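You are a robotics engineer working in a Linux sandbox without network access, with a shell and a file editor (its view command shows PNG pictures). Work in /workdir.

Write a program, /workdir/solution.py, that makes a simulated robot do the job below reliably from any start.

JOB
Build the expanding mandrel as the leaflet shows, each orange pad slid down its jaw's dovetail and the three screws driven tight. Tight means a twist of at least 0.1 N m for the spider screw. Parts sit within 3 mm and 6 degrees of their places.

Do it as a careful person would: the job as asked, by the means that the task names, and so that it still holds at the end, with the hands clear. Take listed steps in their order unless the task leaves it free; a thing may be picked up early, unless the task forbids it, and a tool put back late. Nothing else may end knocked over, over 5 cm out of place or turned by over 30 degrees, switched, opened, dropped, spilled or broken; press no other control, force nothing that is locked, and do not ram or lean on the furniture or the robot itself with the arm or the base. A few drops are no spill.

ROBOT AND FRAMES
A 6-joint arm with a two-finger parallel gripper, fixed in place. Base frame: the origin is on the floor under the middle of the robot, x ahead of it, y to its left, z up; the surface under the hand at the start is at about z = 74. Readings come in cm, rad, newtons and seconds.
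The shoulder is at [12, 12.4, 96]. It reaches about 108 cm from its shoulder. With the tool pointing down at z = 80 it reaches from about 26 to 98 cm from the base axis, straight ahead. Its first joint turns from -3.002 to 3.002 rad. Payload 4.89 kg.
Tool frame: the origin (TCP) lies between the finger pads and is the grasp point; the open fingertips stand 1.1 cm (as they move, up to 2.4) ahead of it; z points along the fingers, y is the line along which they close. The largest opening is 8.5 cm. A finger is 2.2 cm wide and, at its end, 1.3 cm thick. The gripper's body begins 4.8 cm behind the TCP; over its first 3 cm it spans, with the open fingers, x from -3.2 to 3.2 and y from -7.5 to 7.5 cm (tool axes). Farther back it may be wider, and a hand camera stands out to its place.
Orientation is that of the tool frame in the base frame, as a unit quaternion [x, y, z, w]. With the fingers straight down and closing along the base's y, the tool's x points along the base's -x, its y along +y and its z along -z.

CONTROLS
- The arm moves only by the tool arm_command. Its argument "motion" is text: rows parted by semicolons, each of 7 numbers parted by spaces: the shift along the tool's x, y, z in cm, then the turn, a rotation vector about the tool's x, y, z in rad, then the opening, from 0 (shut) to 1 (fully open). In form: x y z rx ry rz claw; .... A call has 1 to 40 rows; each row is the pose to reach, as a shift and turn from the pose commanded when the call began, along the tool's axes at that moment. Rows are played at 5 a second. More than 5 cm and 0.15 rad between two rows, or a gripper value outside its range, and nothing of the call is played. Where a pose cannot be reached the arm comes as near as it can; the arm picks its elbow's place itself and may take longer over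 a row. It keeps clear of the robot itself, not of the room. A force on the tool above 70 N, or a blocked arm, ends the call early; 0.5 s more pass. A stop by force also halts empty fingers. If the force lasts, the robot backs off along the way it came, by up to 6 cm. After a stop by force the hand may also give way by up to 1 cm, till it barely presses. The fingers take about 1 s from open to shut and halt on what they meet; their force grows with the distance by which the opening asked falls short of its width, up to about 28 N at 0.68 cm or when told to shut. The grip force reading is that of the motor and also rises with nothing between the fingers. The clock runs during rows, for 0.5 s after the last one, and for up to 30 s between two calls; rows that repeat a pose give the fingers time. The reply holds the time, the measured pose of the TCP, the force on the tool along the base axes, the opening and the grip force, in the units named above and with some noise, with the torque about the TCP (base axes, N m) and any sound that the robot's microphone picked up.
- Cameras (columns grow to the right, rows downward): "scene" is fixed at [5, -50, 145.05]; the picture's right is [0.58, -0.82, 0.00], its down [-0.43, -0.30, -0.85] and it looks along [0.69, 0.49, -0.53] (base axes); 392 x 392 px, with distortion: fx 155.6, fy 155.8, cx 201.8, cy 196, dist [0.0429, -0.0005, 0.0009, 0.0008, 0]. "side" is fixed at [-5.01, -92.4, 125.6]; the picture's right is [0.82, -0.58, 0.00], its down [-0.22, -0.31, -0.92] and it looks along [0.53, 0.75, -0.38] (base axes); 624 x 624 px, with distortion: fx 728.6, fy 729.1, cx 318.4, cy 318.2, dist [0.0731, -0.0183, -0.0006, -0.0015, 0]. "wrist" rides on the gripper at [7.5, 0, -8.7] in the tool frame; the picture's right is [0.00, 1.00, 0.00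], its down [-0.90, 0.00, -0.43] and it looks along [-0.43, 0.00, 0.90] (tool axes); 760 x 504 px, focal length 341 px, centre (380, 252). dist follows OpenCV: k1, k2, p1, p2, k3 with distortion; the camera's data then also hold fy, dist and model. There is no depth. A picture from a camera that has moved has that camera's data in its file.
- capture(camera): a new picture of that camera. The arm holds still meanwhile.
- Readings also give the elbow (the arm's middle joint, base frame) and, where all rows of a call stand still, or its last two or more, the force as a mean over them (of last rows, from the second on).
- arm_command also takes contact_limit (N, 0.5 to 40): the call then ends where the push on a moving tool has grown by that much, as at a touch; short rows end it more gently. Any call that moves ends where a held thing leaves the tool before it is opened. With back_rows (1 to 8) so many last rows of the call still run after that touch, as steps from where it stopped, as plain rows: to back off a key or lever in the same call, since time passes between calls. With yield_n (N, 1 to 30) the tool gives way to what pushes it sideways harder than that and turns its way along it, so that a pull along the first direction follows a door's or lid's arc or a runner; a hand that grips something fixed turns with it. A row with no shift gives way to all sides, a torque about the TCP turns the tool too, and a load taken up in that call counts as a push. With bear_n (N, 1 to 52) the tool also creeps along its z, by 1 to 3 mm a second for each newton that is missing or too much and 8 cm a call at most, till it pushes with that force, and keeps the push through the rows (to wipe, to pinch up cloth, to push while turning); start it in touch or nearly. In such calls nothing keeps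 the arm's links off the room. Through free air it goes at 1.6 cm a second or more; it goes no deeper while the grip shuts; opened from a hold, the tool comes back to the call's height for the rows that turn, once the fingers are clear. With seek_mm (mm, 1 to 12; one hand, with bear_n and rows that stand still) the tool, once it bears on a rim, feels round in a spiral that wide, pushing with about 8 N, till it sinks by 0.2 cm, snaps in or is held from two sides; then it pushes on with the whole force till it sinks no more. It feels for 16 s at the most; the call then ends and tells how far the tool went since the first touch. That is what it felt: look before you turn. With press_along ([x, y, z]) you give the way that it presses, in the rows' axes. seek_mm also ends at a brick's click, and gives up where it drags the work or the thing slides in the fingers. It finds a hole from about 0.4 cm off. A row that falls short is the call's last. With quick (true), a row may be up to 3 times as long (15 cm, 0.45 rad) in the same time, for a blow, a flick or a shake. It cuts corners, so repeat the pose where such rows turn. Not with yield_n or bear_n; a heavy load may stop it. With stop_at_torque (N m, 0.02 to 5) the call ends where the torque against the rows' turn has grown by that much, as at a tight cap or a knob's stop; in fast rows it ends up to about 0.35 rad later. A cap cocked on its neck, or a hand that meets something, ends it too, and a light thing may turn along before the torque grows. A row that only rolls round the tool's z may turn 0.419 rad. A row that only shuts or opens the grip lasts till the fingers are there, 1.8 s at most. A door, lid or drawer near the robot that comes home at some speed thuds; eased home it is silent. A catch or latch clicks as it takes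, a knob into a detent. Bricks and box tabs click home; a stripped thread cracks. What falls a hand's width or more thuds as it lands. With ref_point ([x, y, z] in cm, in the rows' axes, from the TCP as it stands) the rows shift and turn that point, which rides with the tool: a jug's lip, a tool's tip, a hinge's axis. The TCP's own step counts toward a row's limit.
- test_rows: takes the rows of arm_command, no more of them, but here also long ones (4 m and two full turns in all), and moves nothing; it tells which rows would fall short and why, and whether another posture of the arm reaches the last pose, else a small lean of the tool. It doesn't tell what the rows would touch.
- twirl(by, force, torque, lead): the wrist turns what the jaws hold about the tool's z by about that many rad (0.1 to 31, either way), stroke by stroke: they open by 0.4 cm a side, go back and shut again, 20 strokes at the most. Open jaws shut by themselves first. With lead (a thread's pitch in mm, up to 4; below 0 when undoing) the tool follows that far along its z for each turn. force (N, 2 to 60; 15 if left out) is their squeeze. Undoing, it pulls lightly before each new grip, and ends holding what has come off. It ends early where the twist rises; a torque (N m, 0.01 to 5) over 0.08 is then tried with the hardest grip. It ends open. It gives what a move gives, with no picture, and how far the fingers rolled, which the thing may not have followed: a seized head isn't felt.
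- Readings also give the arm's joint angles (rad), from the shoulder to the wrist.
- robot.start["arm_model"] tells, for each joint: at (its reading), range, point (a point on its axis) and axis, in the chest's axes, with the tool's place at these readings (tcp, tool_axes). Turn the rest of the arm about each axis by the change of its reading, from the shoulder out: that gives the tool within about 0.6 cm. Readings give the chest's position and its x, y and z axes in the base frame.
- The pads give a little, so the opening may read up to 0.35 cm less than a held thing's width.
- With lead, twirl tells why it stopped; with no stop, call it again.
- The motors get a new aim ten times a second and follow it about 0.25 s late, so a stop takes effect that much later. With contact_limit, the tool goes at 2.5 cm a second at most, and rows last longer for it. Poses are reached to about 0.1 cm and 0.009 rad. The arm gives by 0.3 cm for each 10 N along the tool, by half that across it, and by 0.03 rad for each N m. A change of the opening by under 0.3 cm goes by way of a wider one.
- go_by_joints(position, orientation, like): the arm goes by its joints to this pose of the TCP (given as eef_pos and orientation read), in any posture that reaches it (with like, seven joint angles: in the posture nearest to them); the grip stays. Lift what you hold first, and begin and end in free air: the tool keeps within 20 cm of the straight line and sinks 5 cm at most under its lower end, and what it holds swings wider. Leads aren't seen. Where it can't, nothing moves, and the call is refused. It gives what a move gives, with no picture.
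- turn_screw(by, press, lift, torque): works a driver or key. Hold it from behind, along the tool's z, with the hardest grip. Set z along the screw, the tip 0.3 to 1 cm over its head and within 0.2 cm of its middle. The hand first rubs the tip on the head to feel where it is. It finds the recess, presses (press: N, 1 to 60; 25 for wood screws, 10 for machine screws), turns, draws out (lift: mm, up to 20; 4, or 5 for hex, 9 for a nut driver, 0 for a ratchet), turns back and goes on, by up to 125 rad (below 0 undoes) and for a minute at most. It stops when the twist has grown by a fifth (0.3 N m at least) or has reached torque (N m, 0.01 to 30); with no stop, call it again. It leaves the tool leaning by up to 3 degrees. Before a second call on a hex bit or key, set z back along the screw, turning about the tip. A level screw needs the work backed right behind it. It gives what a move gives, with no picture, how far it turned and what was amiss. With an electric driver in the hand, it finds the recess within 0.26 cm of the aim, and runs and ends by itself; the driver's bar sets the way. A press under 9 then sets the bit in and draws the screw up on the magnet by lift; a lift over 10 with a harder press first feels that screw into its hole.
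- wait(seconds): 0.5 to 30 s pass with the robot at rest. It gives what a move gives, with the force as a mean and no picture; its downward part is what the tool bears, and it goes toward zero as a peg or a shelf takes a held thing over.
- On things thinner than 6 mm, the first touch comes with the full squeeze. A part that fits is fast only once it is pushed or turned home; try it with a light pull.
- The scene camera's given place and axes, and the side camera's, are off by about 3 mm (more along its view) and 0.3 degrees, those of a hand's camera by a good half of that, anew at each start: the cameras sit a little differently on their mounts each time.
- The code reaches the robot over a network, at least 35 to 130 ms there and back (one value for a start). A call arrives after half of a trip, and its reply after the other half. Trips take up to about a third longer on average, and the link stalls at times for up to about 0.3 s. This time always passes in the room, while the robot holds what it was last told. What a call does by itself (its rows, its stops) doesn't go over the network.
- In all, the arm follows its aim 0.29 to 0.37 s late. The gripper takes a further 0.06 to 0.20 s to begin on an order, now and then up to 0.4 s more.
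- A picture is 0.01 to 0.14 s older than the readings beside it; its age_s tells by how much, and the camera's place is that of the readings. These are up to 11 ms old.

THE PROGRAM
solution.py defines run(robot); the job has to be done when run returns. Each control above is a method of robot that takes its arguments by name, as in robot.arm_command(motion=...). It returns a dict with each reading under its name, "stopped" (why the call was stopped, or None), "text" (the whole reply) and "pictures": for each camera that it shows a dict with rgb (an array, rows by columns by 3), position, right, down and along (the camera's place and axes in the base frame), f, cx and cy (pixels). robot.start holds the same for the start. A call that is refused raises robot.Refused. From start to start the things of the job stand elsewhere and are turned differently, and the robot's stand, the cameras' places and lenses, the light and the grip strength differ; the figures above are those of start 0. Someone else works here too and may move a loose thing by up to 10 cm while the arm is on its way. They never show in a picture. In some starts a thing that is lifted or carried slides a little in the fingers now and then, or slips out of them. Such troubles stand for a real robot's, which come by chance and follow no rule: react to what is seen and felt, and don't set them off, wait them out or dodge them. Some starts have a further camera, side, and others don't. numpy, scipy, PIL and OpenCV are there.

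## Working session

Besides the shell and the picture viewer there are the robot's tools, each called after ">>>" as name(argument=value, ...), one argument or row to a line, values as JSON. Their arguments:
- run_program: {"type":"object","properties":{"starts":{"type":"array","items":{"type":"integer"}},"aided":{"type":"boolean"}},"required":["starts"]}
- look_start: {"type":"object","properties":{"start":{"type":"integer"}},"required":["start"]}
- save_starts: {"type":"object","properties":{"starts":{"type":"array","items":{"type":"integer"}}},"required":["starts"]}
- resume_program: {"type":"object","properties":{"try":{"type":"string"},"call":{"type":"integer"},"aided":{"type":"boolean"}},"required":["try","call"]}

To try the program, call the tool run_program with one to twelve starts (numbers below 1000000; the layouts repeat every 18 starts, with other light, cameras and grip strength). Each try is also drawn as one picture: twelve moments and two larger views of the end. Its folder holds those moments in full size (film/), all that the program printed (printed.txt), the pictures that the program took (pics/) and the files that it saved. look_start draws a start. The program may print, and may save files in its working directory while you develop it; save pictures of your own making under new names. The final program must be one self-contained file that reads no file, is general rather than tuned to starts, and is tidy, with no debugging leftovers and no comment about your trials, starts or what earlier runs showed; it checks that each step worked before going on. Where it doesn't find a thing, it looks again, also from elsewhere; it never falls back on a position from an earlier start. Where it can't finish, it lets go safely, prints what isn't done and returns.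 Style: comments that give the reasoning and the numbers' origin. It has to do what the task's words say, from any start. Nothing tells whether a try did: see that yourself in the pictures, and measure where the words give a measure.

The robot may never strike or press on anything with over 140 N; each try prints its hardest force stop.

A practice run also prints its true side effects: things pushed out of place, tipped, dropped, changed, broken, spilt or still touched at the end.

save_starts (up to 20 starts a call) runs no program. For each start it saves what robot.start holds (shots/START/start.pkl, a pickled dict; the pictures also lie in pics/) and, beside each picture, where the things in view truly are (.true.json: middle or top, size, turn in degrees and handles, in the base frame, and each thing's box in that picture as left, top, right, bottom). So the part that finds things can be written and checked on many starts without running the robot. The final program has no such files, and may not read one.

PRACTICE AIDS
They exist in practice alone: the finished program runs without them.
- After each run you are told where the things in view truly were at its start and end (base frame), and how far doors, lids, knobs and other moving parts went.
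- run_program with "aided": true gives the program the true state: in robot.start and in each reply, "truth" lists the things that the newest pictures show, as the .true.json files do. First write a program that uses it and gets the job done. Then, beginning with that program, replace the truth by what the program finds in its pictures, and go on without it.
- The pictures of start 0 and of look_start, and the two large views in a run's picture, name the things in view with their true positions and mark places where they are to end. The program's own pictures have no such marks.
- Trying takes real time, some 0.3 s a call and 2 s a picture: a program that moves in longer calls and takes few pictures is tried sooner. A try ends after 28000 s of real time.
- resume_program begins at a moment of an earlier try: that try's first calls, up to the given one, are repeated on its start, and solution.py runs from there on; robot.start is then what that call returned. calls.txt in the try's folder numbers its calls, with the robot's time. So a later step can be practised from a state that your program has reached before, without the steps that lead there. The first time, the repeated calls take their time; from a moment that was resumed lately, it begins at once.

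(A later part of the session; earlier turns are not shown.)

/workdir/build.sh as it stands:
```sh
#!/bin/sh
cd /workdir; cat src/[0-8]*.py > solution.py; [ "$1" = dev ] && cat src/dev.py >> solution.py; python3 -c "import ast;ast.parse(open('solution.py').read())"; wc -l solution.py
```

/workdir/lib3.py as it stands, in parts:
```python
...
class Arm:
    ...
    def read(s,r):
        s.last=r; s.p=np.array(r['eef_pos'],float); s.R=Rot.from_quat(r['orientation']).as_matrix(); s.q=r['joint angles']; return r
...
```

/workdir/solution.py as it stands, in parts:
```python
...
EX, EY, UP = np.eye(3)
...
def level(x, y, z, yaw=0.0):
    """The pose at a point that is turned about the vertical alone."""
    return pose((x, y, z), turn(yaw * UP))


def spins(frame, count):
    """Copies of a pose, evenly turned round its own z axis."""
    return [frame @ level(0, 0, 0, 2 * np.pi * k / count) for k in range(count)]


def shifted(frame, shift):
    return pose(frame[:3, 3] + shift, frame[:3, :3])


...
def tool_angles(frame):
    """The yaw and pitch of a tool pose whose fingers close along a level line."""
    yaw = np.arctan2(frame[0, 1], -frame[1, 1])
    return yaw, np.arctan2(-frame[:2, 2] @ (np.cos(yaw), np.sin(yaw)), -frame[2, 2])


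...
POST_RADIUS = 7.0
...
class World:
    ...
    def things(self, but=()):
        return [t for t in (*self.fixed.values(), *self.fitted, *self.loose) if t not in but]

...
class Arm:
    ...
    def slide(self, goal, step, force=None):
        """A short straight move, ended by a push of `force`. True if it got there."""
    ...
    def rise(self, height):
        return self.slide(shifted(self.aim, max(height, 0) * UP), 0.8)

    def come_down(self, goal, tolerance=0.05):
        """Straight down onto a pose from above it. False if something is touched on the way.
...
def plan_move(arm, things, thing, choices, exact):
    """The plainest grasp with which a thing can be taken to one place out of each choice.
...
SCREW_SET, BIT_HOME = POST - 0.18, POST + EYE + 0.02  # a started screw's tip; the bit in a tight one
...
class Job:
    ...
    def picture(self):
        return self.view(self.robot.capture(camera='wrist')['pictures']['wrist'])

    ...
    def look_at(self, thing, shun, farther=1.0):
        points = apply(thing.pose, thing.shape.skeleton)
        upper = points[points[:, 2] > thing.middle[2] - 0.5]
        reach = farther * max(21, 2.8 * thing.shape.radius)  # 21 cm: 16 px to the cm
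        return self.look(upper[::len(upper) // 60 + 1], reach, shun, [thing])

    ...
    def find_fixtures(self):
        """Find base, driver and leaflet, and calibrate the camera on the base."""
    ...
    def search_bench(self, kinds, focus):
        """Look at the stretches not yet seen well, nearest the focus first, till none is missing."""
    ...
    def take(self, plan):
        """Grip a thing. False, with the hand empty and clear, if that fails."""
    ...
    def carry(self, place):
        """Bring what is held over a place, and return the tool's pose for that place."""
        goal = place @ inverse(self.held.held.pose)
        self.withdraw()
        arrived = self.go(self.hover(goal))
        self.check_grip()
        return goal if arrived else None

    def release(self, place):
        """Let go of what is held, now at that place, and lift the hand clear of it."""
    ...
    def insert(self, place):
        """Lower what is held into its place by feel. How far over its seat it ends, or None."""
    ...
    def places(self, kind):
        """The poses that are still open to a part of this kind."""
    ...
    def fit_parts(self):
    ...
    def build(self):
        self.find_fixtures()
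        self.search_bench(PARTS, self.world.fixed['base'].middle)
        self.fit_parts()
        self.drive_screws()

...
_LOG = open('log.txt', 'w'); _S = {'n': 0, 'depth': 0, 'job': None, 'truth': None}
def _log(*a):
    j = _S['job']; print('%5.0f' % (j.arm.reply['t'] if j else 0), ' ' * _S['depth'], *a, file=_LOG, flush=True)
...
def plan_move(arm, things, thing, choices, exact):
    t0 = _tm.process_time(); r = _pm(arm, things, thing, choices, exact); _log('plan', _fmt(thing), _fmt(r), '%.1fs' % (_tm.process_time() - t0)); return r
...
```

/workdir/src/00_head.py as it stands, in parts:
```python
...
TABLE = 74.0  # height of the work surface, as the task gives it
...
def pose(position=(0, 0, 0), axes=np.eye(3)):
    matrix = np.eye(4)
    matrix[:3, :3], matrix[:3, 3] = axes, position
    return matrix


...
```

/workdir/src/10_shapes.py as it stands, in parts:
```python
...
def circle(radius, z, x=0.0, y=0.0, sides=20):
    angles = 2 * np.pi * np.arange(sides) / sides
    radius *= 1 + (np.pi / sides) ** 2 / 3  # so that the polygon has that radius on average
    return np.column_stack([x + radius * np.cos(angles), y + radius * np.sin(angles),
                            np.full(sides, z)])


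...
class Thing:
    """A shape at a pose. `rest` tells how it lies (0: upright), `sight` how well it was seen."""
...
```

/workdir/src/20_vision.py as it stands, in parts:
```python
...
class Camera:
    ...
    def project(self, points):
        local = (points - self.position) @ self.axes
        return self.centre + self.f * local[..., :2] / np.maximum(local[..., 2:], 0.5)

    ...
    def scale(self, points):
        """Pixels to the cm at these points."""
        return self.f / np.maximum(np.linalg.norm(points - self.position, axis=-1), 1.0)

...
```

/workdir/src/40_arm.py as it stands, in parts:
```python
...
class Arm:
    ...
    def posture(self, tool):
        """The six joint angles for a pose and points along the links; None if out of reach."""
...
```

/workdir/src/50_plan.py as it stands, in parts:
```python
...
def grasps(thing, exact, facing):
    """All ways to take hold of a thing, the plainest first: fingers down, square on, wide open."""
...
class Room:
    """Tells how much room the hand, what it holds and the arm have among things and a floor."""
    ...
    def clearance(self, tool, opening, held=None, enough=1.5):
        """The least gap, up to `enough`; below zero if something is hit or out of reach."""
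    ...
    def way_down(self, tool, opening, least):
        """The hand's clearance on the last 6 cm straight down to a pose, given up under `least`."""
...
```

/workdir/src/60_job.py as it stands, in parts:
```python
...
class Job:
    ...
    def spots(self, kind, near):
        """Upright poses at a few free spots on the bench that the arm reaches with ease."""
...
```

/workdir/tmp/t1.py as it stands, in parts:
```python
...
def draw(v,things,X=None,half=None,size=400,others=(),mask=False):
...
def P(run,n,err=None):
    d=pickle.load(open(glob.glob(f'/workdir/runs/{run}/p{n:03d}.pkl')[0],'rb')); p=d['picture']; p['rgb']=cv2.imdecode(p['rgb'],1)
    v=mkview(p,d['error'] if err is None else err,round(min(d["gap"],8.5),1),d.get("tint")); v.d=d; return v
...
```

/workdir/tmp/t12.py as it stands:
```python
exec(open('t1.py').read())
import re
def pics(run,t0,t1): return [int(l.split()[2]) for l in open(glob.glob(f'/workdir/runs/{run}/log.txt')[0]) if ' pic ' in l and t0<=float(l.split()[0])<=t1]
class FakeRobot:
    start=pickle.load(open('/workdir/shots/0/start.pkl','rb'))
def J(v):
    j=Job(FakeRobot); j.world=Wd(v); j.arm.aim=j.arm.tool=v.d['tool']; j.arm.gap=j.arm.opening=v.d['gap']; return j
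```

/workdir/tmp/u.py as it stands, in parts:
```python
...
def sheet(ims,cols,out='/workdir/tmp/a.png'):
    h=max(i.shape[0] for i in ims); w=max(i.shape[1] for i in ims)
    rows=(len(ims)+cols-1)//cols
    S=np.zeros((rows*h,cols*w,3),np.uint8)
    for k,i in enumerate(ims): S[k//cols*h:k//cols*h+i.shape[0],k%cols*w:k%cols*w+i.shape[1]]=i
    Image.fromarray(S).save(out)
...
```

```bash
cd /workdir; cat > tmp/mkshort.sh <<'EOF'
#!/bin/sh
# mkshort.sh test.py "kinds" : dev build that fits only these kinds, then runs test(j, robot)
cd /workdir; ./build.sh dev; cat >> solution.py <<EOT

def run(robot):
    global PARTS
    j = Job(robot); full = dict(PARTS)
    try:
        j.find_fixtures(); j.search_bench(PARTS, j.world.fixed['base'].middle)
        PARTS = {k: n for k, n in full.items() if k in '$2'.split()}; j.fit_parts(); PARTS = full
        _log('TEST'); test(j, robot)
    except Exception: _log(_tb.format_exc()); print(_tb.format_exc()[-500:])
    _log('end', *map(_fmt, j.world.fixed.values())); _LOG.close()
EOT
cat $1 >> solution.py
EOF
chmod +x tmp/mkshort.sh; cat > tmp/x1.py <<'EOF'
def test(j,robot):
    arm,w=j.arm,j.world; driver=w.fixed['driver']
    screws=[f@level(POST_RADIUS,0,BIT_HOME) for f in spins(w.fixed['base'].pose,3)]
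    plan=plan_move(arm,w.things(),driver,[spins(s,12) for s in screws]+[[shifted(driver.pose,3*UP)]],True)
    j.picture(); assert j.take(plan); j.picture()
    for k,place in enumerate(plan.places[:3]):
        goal=j.carry(place); arm.come_down(shifted(goal,1.5*UP)); j.picture(); _log('goal',goal[:3,3],tool_angles(goal))
        offs=[(x,0) for x in(0,-.45,-.3,-.15,.15,.3,.45)]+[(0,y) for y in (-.45,-.3,-.15,.15,.3,.45,0)] if k==2 else [(0,0)]
        for o in offs:
            aim=shifted(goal,(*o,0)); arm.come_down(shifted(aim,1.2*UP)); p0=(arm.tool@j.held.held.pose)[:3,3]; arm.slide(shifted(aim,-.3*UP),.06,2.0)
            tip=(arm.tool@j.held.held.pose)[:3,3]; _log('TOUCH',k,o,(p0-place[:3,3])[:2],tip-place[:3,3],arm.reply['contact_force']); arm.rise(goal[2,3]+1.6-arm.aim[2,3])
        j.picture()
    j.insert(driver.pose); j.release(driver.pose); j.look_at(driver,[])
EOF
tmp/mkshort.sh tmp/x1.py "spider screw"
```

```text
1834 solution.py
```

>>> run_program(
  starts=[13,15,8],
  aided=true,
)

```text
start 13: the program ran to its end; ended at 451 s after 242 calls; force stops 0; side effects: none; picture: runs/027_start13/film.png
truly, at the start (base frame, cm): mandrel jaw middle [13.6, 54.4, 76.1], turned 12.0 degrees; orange rubber pad middle [2.1, 59.6, 75.7], turned -136.0 degrees; mandrel jaw middle [59.1, 68.3, 76.1], turned 42.0 degrees; orange rubber pad middle [-3.1, 63.4, 75.7], turned 142.0 degrees; mandrel jaw middle [50.5, 88.3, 76.1], turned 171.0 degrees; orange rubber pad middle [-13.8, 70.7, 75.7], turned -63.0 degrees; mandrel jaw middle [52.9, 70.7, 76.1], turned 93.0 degrees; orange rubber pad middle [-18.5, 64.7, 75.7], turned -42.0 degrees; mandrel jaw middle [35.6, 56.6, 76.1], turned -48.0 degrees; orange rubber pad middle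 [-11.0, 58.4, 75.7], turned 31.0 degrees; mandrel jaw middle [43.4, 67.3, 76.1], turned -16.0 degrees; orange rubber pad middle [7.0, 60.9, 75.7], turned -125.0 degrees; green return spring middle [31.6, 77.8, 74.9], turned 153.0 degrees; white spreader cone middle [-1.7, 78.6, 76.0], turned -97.0 degrees; blue retaining spider middle [-23.5, 83.2, 74.9], turned 1.0 degrees; spider screw middle [29.8, 71.1, 74.9], turned -120.0 degrees
truly, at the end (base frame, cm): mandrel jaw middle [13.6, 54.4, 76.1], turned 12.0 degrees; orange rubber pad middle [2.1, 59.6, 75.7], turned -136.0 degrees; mandrel jaw middle [59.1, 68.3, 76.1], turned 42.0 degrees; orange rubber pad middle [-3.1, 63.4, 75.7], turned 142.0 degrees; mandrel jaw middle [50.5, 88.3, 76.1], turned 171.0 degrees; orange rubber pad middle [-13.8, 70.7, 75.7], turned -63.0 degrees; mandrel jaw middle [52.9, 70.7, 76.1], turned 93.0 degrees; orange rubber pad middle [-18.5, 64.7, 75.7], turned -42.0 degrees; mandrel jaw middle [35.6, 56.6, 76.1], turned -48.0 degrees; orange rubber pad middle [-11.0, 58.4, 75.7], turned 31.0 degrees; mandrel jaw middle [43.4, 67.3, 76.1], turned -16.0 degrees; orange rubber pad middle [7.0, 60.9, 75.7], turned -125.0 degrees; green return spring middle [31.6, 77.8, 74.9], turned 153.0 degrees; white spreader cone middle [-1.7, 78.6, 76.0], turned -97.0 degrees; blue retaining spider middle [19.0, 64.8, 83.4], turned 0.0 degrees; spider screw middle [18.9, 59.6, 83.2], turned -111.0 degrees

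start 15: the program ran to its end; ended at 441 s after 231 calls; force stops 0; side effects: none; picture: runs/027_start15/film.png
truly, at the start (base frame, cm): mandrel jaw middle [82.1, 14.7, 76.1], turned -175.0 degrees; orange rubber pad middle [56.2, 31.6, 75.7], turned -135.0 degrees; mandrel jaw middle [89.4, 11.1, 76.1], turned -101.0 degrees; orange rubber pad middle [46.6, 53.8, 75.7], turned -29.0 degrees; mandrel jaw middle [82.4, 9.0, 76.1], turned -36.0 degrees; orange rubber pad middle [35.9, 53.4, 75.7], turned -6.0 degrees; mandrel jaw middle [68.4, 15.7, 76.1], turned 136.0 degrees; orange rubber pad middle [75.1, 14.2, 75.7], turned 156.0 degrees; mandrel jaw middle [108.6, 12.0, 76.1], turned -126.0 degrees; orange rubber pad middle [48.5, 38.2, 75.7], turned -108.0 degrees; mandrel jaw middle [95.2, 7.5, 76.1], turned -86.0 degrees; orange rubber pad middle [49.6, 61.5, 75.7], turned -39.0 degrees; green return spring middle [84.2, 22.4, 74.9], turned -178.0 degrees; white spreader cone middle [64.5, 50.6, 76.0], turned -28.0 degrees; blue retaining spider middle [64.6, 70.2, 74.9], turned -158.0 degrees; spider screw middle [61.3, 23.0, 74.9], turned 155.0 degrees
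truly, at the end (base frame, cm): mandrel jaw middle [82.1, 14.7, 76.1], turned -175.0 degrees; orange rubber pad middle [56.2, 31.6, 75.7], turned -135.0 degrees; mandrel jaw middle [89.4, 11.1, 76.1], turned -101.0 degrees; orange rubber pad middle [46.6, 53.8, 75.7], turned -29.0 degrees; mandrel jaw middle [82.4, 9.0, 76.1], turned -36.0 degrees; orange rubber pad middle [35.9, 53.4, 75.7], turned -6.0 degrees; mandrel jaw middle [68.4, 15.7, 76.1], turned 136.0 degrees; orange rubber pad middle [75.1, 14.2, 75.7], turned 156.0 degrees; mandrel jaw middle [108.6, 12.0, 76.1], turned -126.0 degrees; orange rubber pad middle [48.5, 38.2, 75.7], turned -108.0 degrees; mandrel jaw middle [95.2, 7.5, 76.1], turned -86.0 degrees; orange rubber pad middle [49.6, 61.5, 75.7], turned -39.0 degrees; green return spring middle [84.2, 22.4, 74.9], turned -178.0 degrees; white spreader cone middle [64.5, 50.6, 76.0], turned -28.0 degrees; blue retaining spider middle [70.0, 30.4, 83.4], turned -166.0 degrees; spider screw middle [77.2, 26.9, 83.2], turned 155.0 degrees

start 8: the program ran to its end; ended at 400 s after 220 calls; force stops 0; side effects: none; picture: runs/027_start8/film.png
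truly, at the start (base frame, cm): mandrel jaw middle [74.6, 4.2, 76.1], turned -82.0 degrees; orange rubber pad middle [55.1, 18.0, 75.7], turned -104.0 degrees; mandrel jaw middle [81.9, 0.2, 76.1], turned 32.0 degrees; orange rubber pad middle [36.8, 50.1, 75.7], turned 25.0 degrees; mandrel jaw middle [92.8, 11.2, 76.1], turned -130.0 degrees; orange rubber pad middle [45.0, 36.3, 75.7], turned -107.0 degrees; mandrel jaw middle [73.9, 26.8, 76.1], turned 146.0 degrees; orange rubber pad middle [35.8, 36.7, 75.7], turned -19.0 degrees; mandrel jaw middle [68.0, 13.9, 76.1], turned 14.0 degrees; orange rubber pad middle [44.7, 45.1, 75.7], turned 42.0 degrees; mandrel jaw middle [61.2, 12.9, 76.1], turned -75.0 degrees; orange rubber pad middle [33.8, 60.8, 75.7], turned 6.0 degrees; green return spring middle [74.4, 15.3, 74.9], turned -16.0 degrees; white spreader cone middle [56.5, 48.3, 76.0], turned -35.0 degrees; blue retaining spider middle [51.6, 65.7, 74.9], turned -96.0 degrees; spider screw middle [65.3, 42.8, 74.9], turned -99.0 degrees
truly, at the end (base frame, cm): mandrel jaw middle [74.6, 4.2, 76.1], turned -82.0 degrees; orange rubber pad middle [55.1, 18.0, 75.7], turned -104.0 degrees; mandrel jaw middle [81.9, 0.2, 76.1], turned 32.0 degrees; orange rubber pad middle [36.8, 50.1, 75.7], turned 25.0 degrees; mandrel jaw middle [92.8, 11.2, 76.1], turned -130.0 degrees; orange rubber pad middle [45.0, 36.3, 75.7], turned -107.0 degrees; mandrel jaw middle [73.9, 26.8, 76.1], turned 146.0 degrees; orange rubber pad middle [35.8, 36.7, 75.7], turned -19.0 degrees; mandrel jaw middle [68.0, 13.9, 76.1], turned 14.0 degrees; orange rubber pad middle [44.7, 45.1, 75.7], turned 42.0 degrees; mandrel jaw middle [61.2, 12.9, 76.1], turned -75.0 degrees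; orange rubber pad middle [33.8, 60.8, 75.7], turned 6.0 degrees; green return spring middle [74.4, 15.3, 74.9], turned -16.0 degrees; white spreader cone middle [56.5, 48.3, 76.0], turned -35.0 degrees; blue retaining spider middle [59.1, 27.5, 83.4], turned -45.0 degrees; spider screw middle [67.2, 26.9, 83.2], turned -115.0 degrees
```

```bash
cd /workdir/tmp; for n in 13 15 8; do grep -E "TOUCH|goal \[.*\) *$|^ *[0-9]+ +goal" ../runs/027_start$n/log.txt | sed -E 's/ +/ /g; s/np.float64//g; s/TOUCH//' | cut -c5-100 > /tmp/o$n; done; paste -d'|' /tmp/o13 /tmp/o15 /tmp/o8 | sed -E 's/\[-?[0-9.]+, -?[0-9.]+, -?[0-9.]+\]//g' | cut -c1-190; cat > t23.py <<'EOF'
exec(open('t12.py').read())
ims=[]
for n in (13,15,8):
    run=f'027_start{n}'; L_=open(f'/workdir/runs/{run}/log.txt').read().split('TEST')[1]; ns=[int(l.split()[2]) for l in L_.split('\n') if ' pic ' in l]
    for k in (ns[2],ns[4],ns[6]):
        v=P(run,k); t=Thing('driver',v.d['tool']@v.d['held'][1]); tip=t.pose[:3,3]; im=draw(v,[],tip+UP*.5,2.2,250)
        u=(v.project(tip)-v.project(tip+UP*.5))*250/(4.4*v.scale(tip))+125; cv2.circle(im,tuple(int(a) for a in u),2,(0,255,0),-1); ims.append(im)
    v=P(run,ns[2]); ims.append(draw(v,[],tip*0+v.d['tool'][:3,3]-8*UP,9,250))
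sheet(ims,4)
EOF
python3 t23.py
```

```text
 goal [ 19.01 59.65 102.49] ((-1.570824031797301), (0.09999999999999994))| goal [ 65.27 23.46 102.41] ((-2.3566624110666696), (0.29999999999999993))| goal [ 55.43 23.83 102.41] ((-2.35684133
  0 (0, 0) [ 0.09 -0.09] [ 0.02 -0.21 0.92] |  0 (0, 0) [0. 0.1] [0.04 0.02 0.66] |  0 (0, 0) [0.06 0.03] [0.04 0.06 0.7 ] 
 goal [ 25.07 70.15 102.49] ((-1.5708240317973012), (0.09999999999999994))| goal [ 76.98 26.59 102.41] ((-2.3566624110666696), (0.29999999999999993))| goal [ 67.15 26.96 102.41] ((-2.3568413
  1 (0, 0) [ 0.17 -0.01] [0.08 0.02 0.75] |  1 (0, 0) [-0.14 0.01] [0.04 0.03 0.67] |  1 (0, 0) [ 0.07 -0.09] [0.03 0. 0.69] 
 goal [ 12.94 70.15 102.49] ((-1.5708240317973012), (0.09999999999999994))| goal [ 68.41 35.17 102.41] ((-2.3566624110666696), (0.29999999999999993))| goal [ 58.58 35.54 102.41] ((-2.3568413
  2 (0, 0) [-0.06 0.03] [-0.08 0.04 0.72] |  2 (0, 0) [ 0.06 -0.07] [0. 0.01 0.69] |  2 (0, 0) [ 0.04 -0.05] [ 0.08 -0.05 0.59] 
  2 (-0.45, 0) [-0.37 0. ] [-0.41 -0.06 0.91] |  2 (-0.45, 0) [-0.51 -0.06] [-0.46 -0.01 0.86] |  2 (-0.45, 0) [-0.6 0.05] [-0.6 0.08 0.87] 
  2 (-0.3, 0) [-0.37 0.05] [-0.36 0.05 0.91] |  2 (-0.3, 0) [-0.2 0.07] [-0.32 0.12 0.86] |  2 (-0.3, 0) [-0.4 0.02] [-0.42 0.03 0.88] 
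  2 (-0.15, 0) [-0.22 0.06] [-0.07 0.02 0.74] |  2 (-0.15, 0) [-0.25 -0.03] [-0.34 -0.03 0.88] |  2 (-0.15, 0) [-0.3 0.03] [-0.3 0.04 0.89] 
  2 (0.15, 0) [0.18 0.03] [0.2 0.03 0.92] |  2 (0.15, 0) [0.19 0.05] [0.05 0. 0.66] |  2 (0.15, 0) [ 0.15 -0.08] [ 0.06 -0.04 0.58] 
  2 (0.3, 0) [0.31 0.08] [0.31 0.13 0.93] |  2 (0.3, 0) [0.29 0.03] [ 0.23 -0. 0.85] |  2 (0.3, 0) [0.2 0.02] [ 0.08 -0.01 0.7 ] 
  2 (0.45, 0) [ 0.37 -0.07] [ 0.43 -0.02 0.92] |  2 (0.45, 0) [0.41 0.01] [ 0.4 -0.05 0.89] |  2 (0.45, 0) [ 0.51 -0.06] [ 0.53 -0.04 0.91] 
  2 (0, -0.45) [-0.08 -0.52] [-0.01 -0.48 0.93] |  2 (0, -0.45) [-0. -0.44] [-0.01 -0.45 0.9 ] |  2 (0, -0.45) [ 0.09 -0.44] [ 0.14 -0.4 0.88] 
  2 (0, -0.3) [ 0.09 -0.3 ] [ 0.13 -0.35 0.9 ] |  2 (0, -0.3) [-0.02 -0.27] [-0.12 -0.3 0.91] |  2 (0, -0.3) [ 0.1 -0.26] [ 0.13 -0.24 0.9 ] 
  2 (0, -0.15) [ 0.07 -0.05] [-0.01 0.01 0.72] |  2 (0, -0.15) [-0. -0.15] [-0.13 -0.19 0.9 ] |  2 (0, -0.15) [ 0.14 -0.13] [ 0.04 -0.07 0.7 ] 
  2 (0, 0.15) [0.06 0.21] [0.05 0.26 0.94] |  2 (0, 0.15) [-0.02 0.2 ] [0.03 0.05 0.68] |  2 (0, 0.15) [0.1 0.18] [0.14 0.21 0.9 ] 
  2 (0, 0.3) [0.04 0.33] [0.07 0.36 0.93] |  2 (0, 0.3) [0.04 0.23] [0.03 0.11 0.73] |  2 (0, 0.3) [-0.03 0.32] [-0. 0.32 0.9 ] 
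  2 (0, 0.45) [-0.09 0.47] [-0.11 0.47 0.92] |  2 (0, 0.45) [0.03 0.39] [0.02 0.34 0.85] |  2 (0, 0.45) [-0.05 0.39] [-0.06 0.47 0.91] 
  2 (0, 0) [-0.14 0.02] [-0.08 0.04 0.73] |  2 (0, 0) [ 0. -0.04] [0.05 0.03 0.68] |  2 (0, 0) [-0.07 -0.01] [-0.02 0.02 0.61] 
```

View /workdir/tmp/a.png

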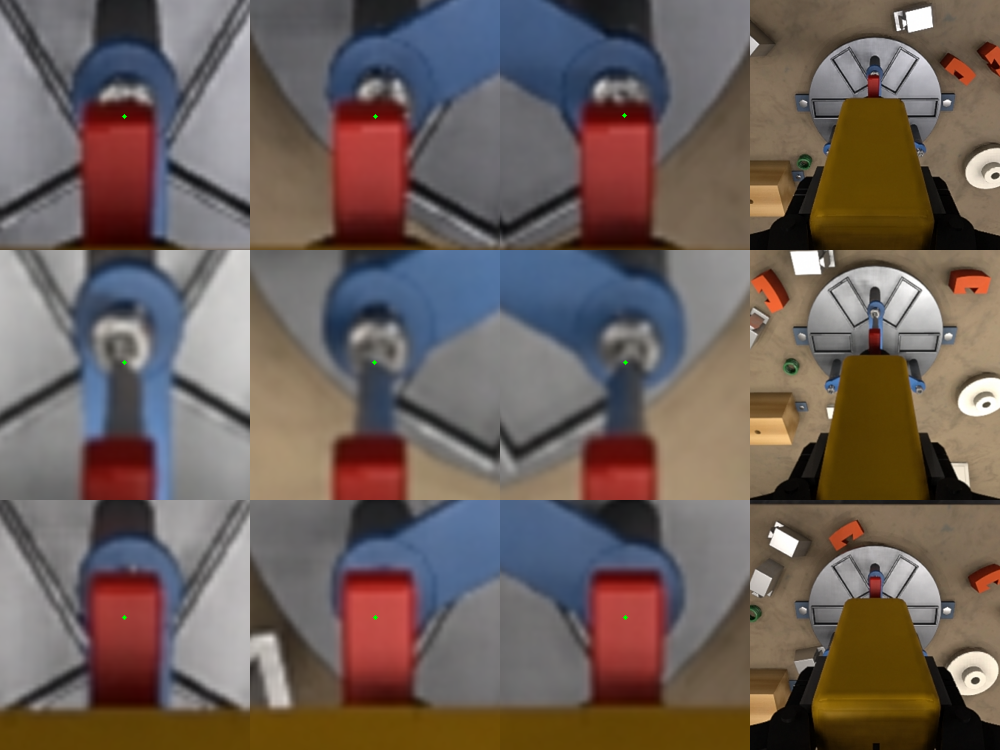

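```bash
cd /workdir/tmp
grep -m3 "screw \[101" ../runs/025_start6/log.txt | cut -c1-200; cat > t22.py <<'EOF'
exec(open('t12.py').read())
import collections
def case(n):
    if n==14:
        run='022_start14'; v=P(run,pics(run,600,800)[-1]); j=J(v); w=j.world
        w.fixed['leaflet']=Thing('leaflet',level(29.4,103.6,TABLE,np.pi/2)); w.fixed['wall']=Thing('wall',w.fixed['leaflet'].pose)
        w.loose=[x for x in w.loose if x.kind!='jaw']; t=Thing('jaw',level(48.7,94,TABLE,np.radians(-98))); w.loose.append(t)
    else:
        v=P('025_start6',84); j=J(v); w=j.world; t=[x for x in w.loose if x.kind=='screw'][0]
    return v,j,w,t
if __name__=='__main__' and 't22' in sys.argv[0]:
  for n in (6,14):
    v,j,w,t=case(n); things=w.things([w.fixed['driver']])
    if n==6: sheet([draw(v,w.things())],1)
    for exact in (True,False):
        a=time.time(); p=plan_move(j.arm,things,t,[j.places(t.kind) if exact else j.spots(t.kind,t.middle)],exact)
        print(n,exact,'%.1fs'%(time.time()-a),p and (p.grasp.cost,np.round(tool_angles(p.grasp.tool),2),p.grasp.opening,Room(j.arm,[x for x in things if x is not t]).way_down(p.grasp.tool,p.grasp.opening,0)))
    R=Room(j.arm,[x for x in things if x is not t]); out=[]
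    for g in grasps(t,False,0):
        if j.arm.posture(g.tool) is not None:
            c=R.clearance(g.tool,g.opening)
            if c>-.3: out.append((c,R.way_down(g.tool,g.opening,-1),g.cost,*tool_angles(g.tool),g.opening))
    out.sort(key=lambda o:-o[0]); print(np.array(out)[:5])
EOF
python3 t22.py
```

```text
   50  see 4.6s +<jaw [95.61 -8.23 76.53] y106.3 r3 s5> +<screw [101.48  24.28  74.  ] y0.5 r0 s8> -<screw [92.47 -0.11 74.27] y-57.5 r1 s4>
  886   < examine <screw [101.52  24.2   74.  ] y-2.7 r0 s12> = True
  886   plan <screw [101.52  24.2   74.  ] y-2.7 r0 s12> None 2.4s
6 True 2.0s (np.float64(1.9139323610663463), array([-2.62,  0.3 ]), 1.6800000000000002, np.float64(0.17137905124441777))
6 False 2.0s (np.float64(1.9139323610663463), array([-2.62,  0.3 ]), 1.6800000000000002, np.float64(0.17137905124441777))
[[ 0.445 -1.     2.665  0.524 -0.3    1.68 ]
 [ 0.445 -1.     2.769 -2.618  0.3    1.68 ]
 [ 0.354 -1.     1.965  0.524 -0.3    2.38 ]
 [ 0.354 -1.     2.069 -2.618  0.3    2.38 ]
 [ 0.173 -1.     1.339  0.785 -0.3    1.68 ]]
14 True 0.3s (np.float64(1.9000041110012773), array([ 1.43, -0.6 ]), 3.7, np.float64(0.41253253057686745))
14 False 0.6s (np.float64(1.9000041110012773), array([ 1.43, -0.6 ]), np.float64(3.7), np.float64(0.41253253057686745))
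[[ 0.548  0.548  2.61   1.431 -0.6    3.7  ]
 [ 0.548  0.548  3.31   1.431 -0.6    3.   ]
 [ 0.541  0.541  4.31   1.181 -0.6    4.   ]
 [ 0.48   0.48   3.61   1.181 -0.6    4.7  ]
 [ 0.419  0.419  3.522  1.181 -0.6    4.   ]]
```

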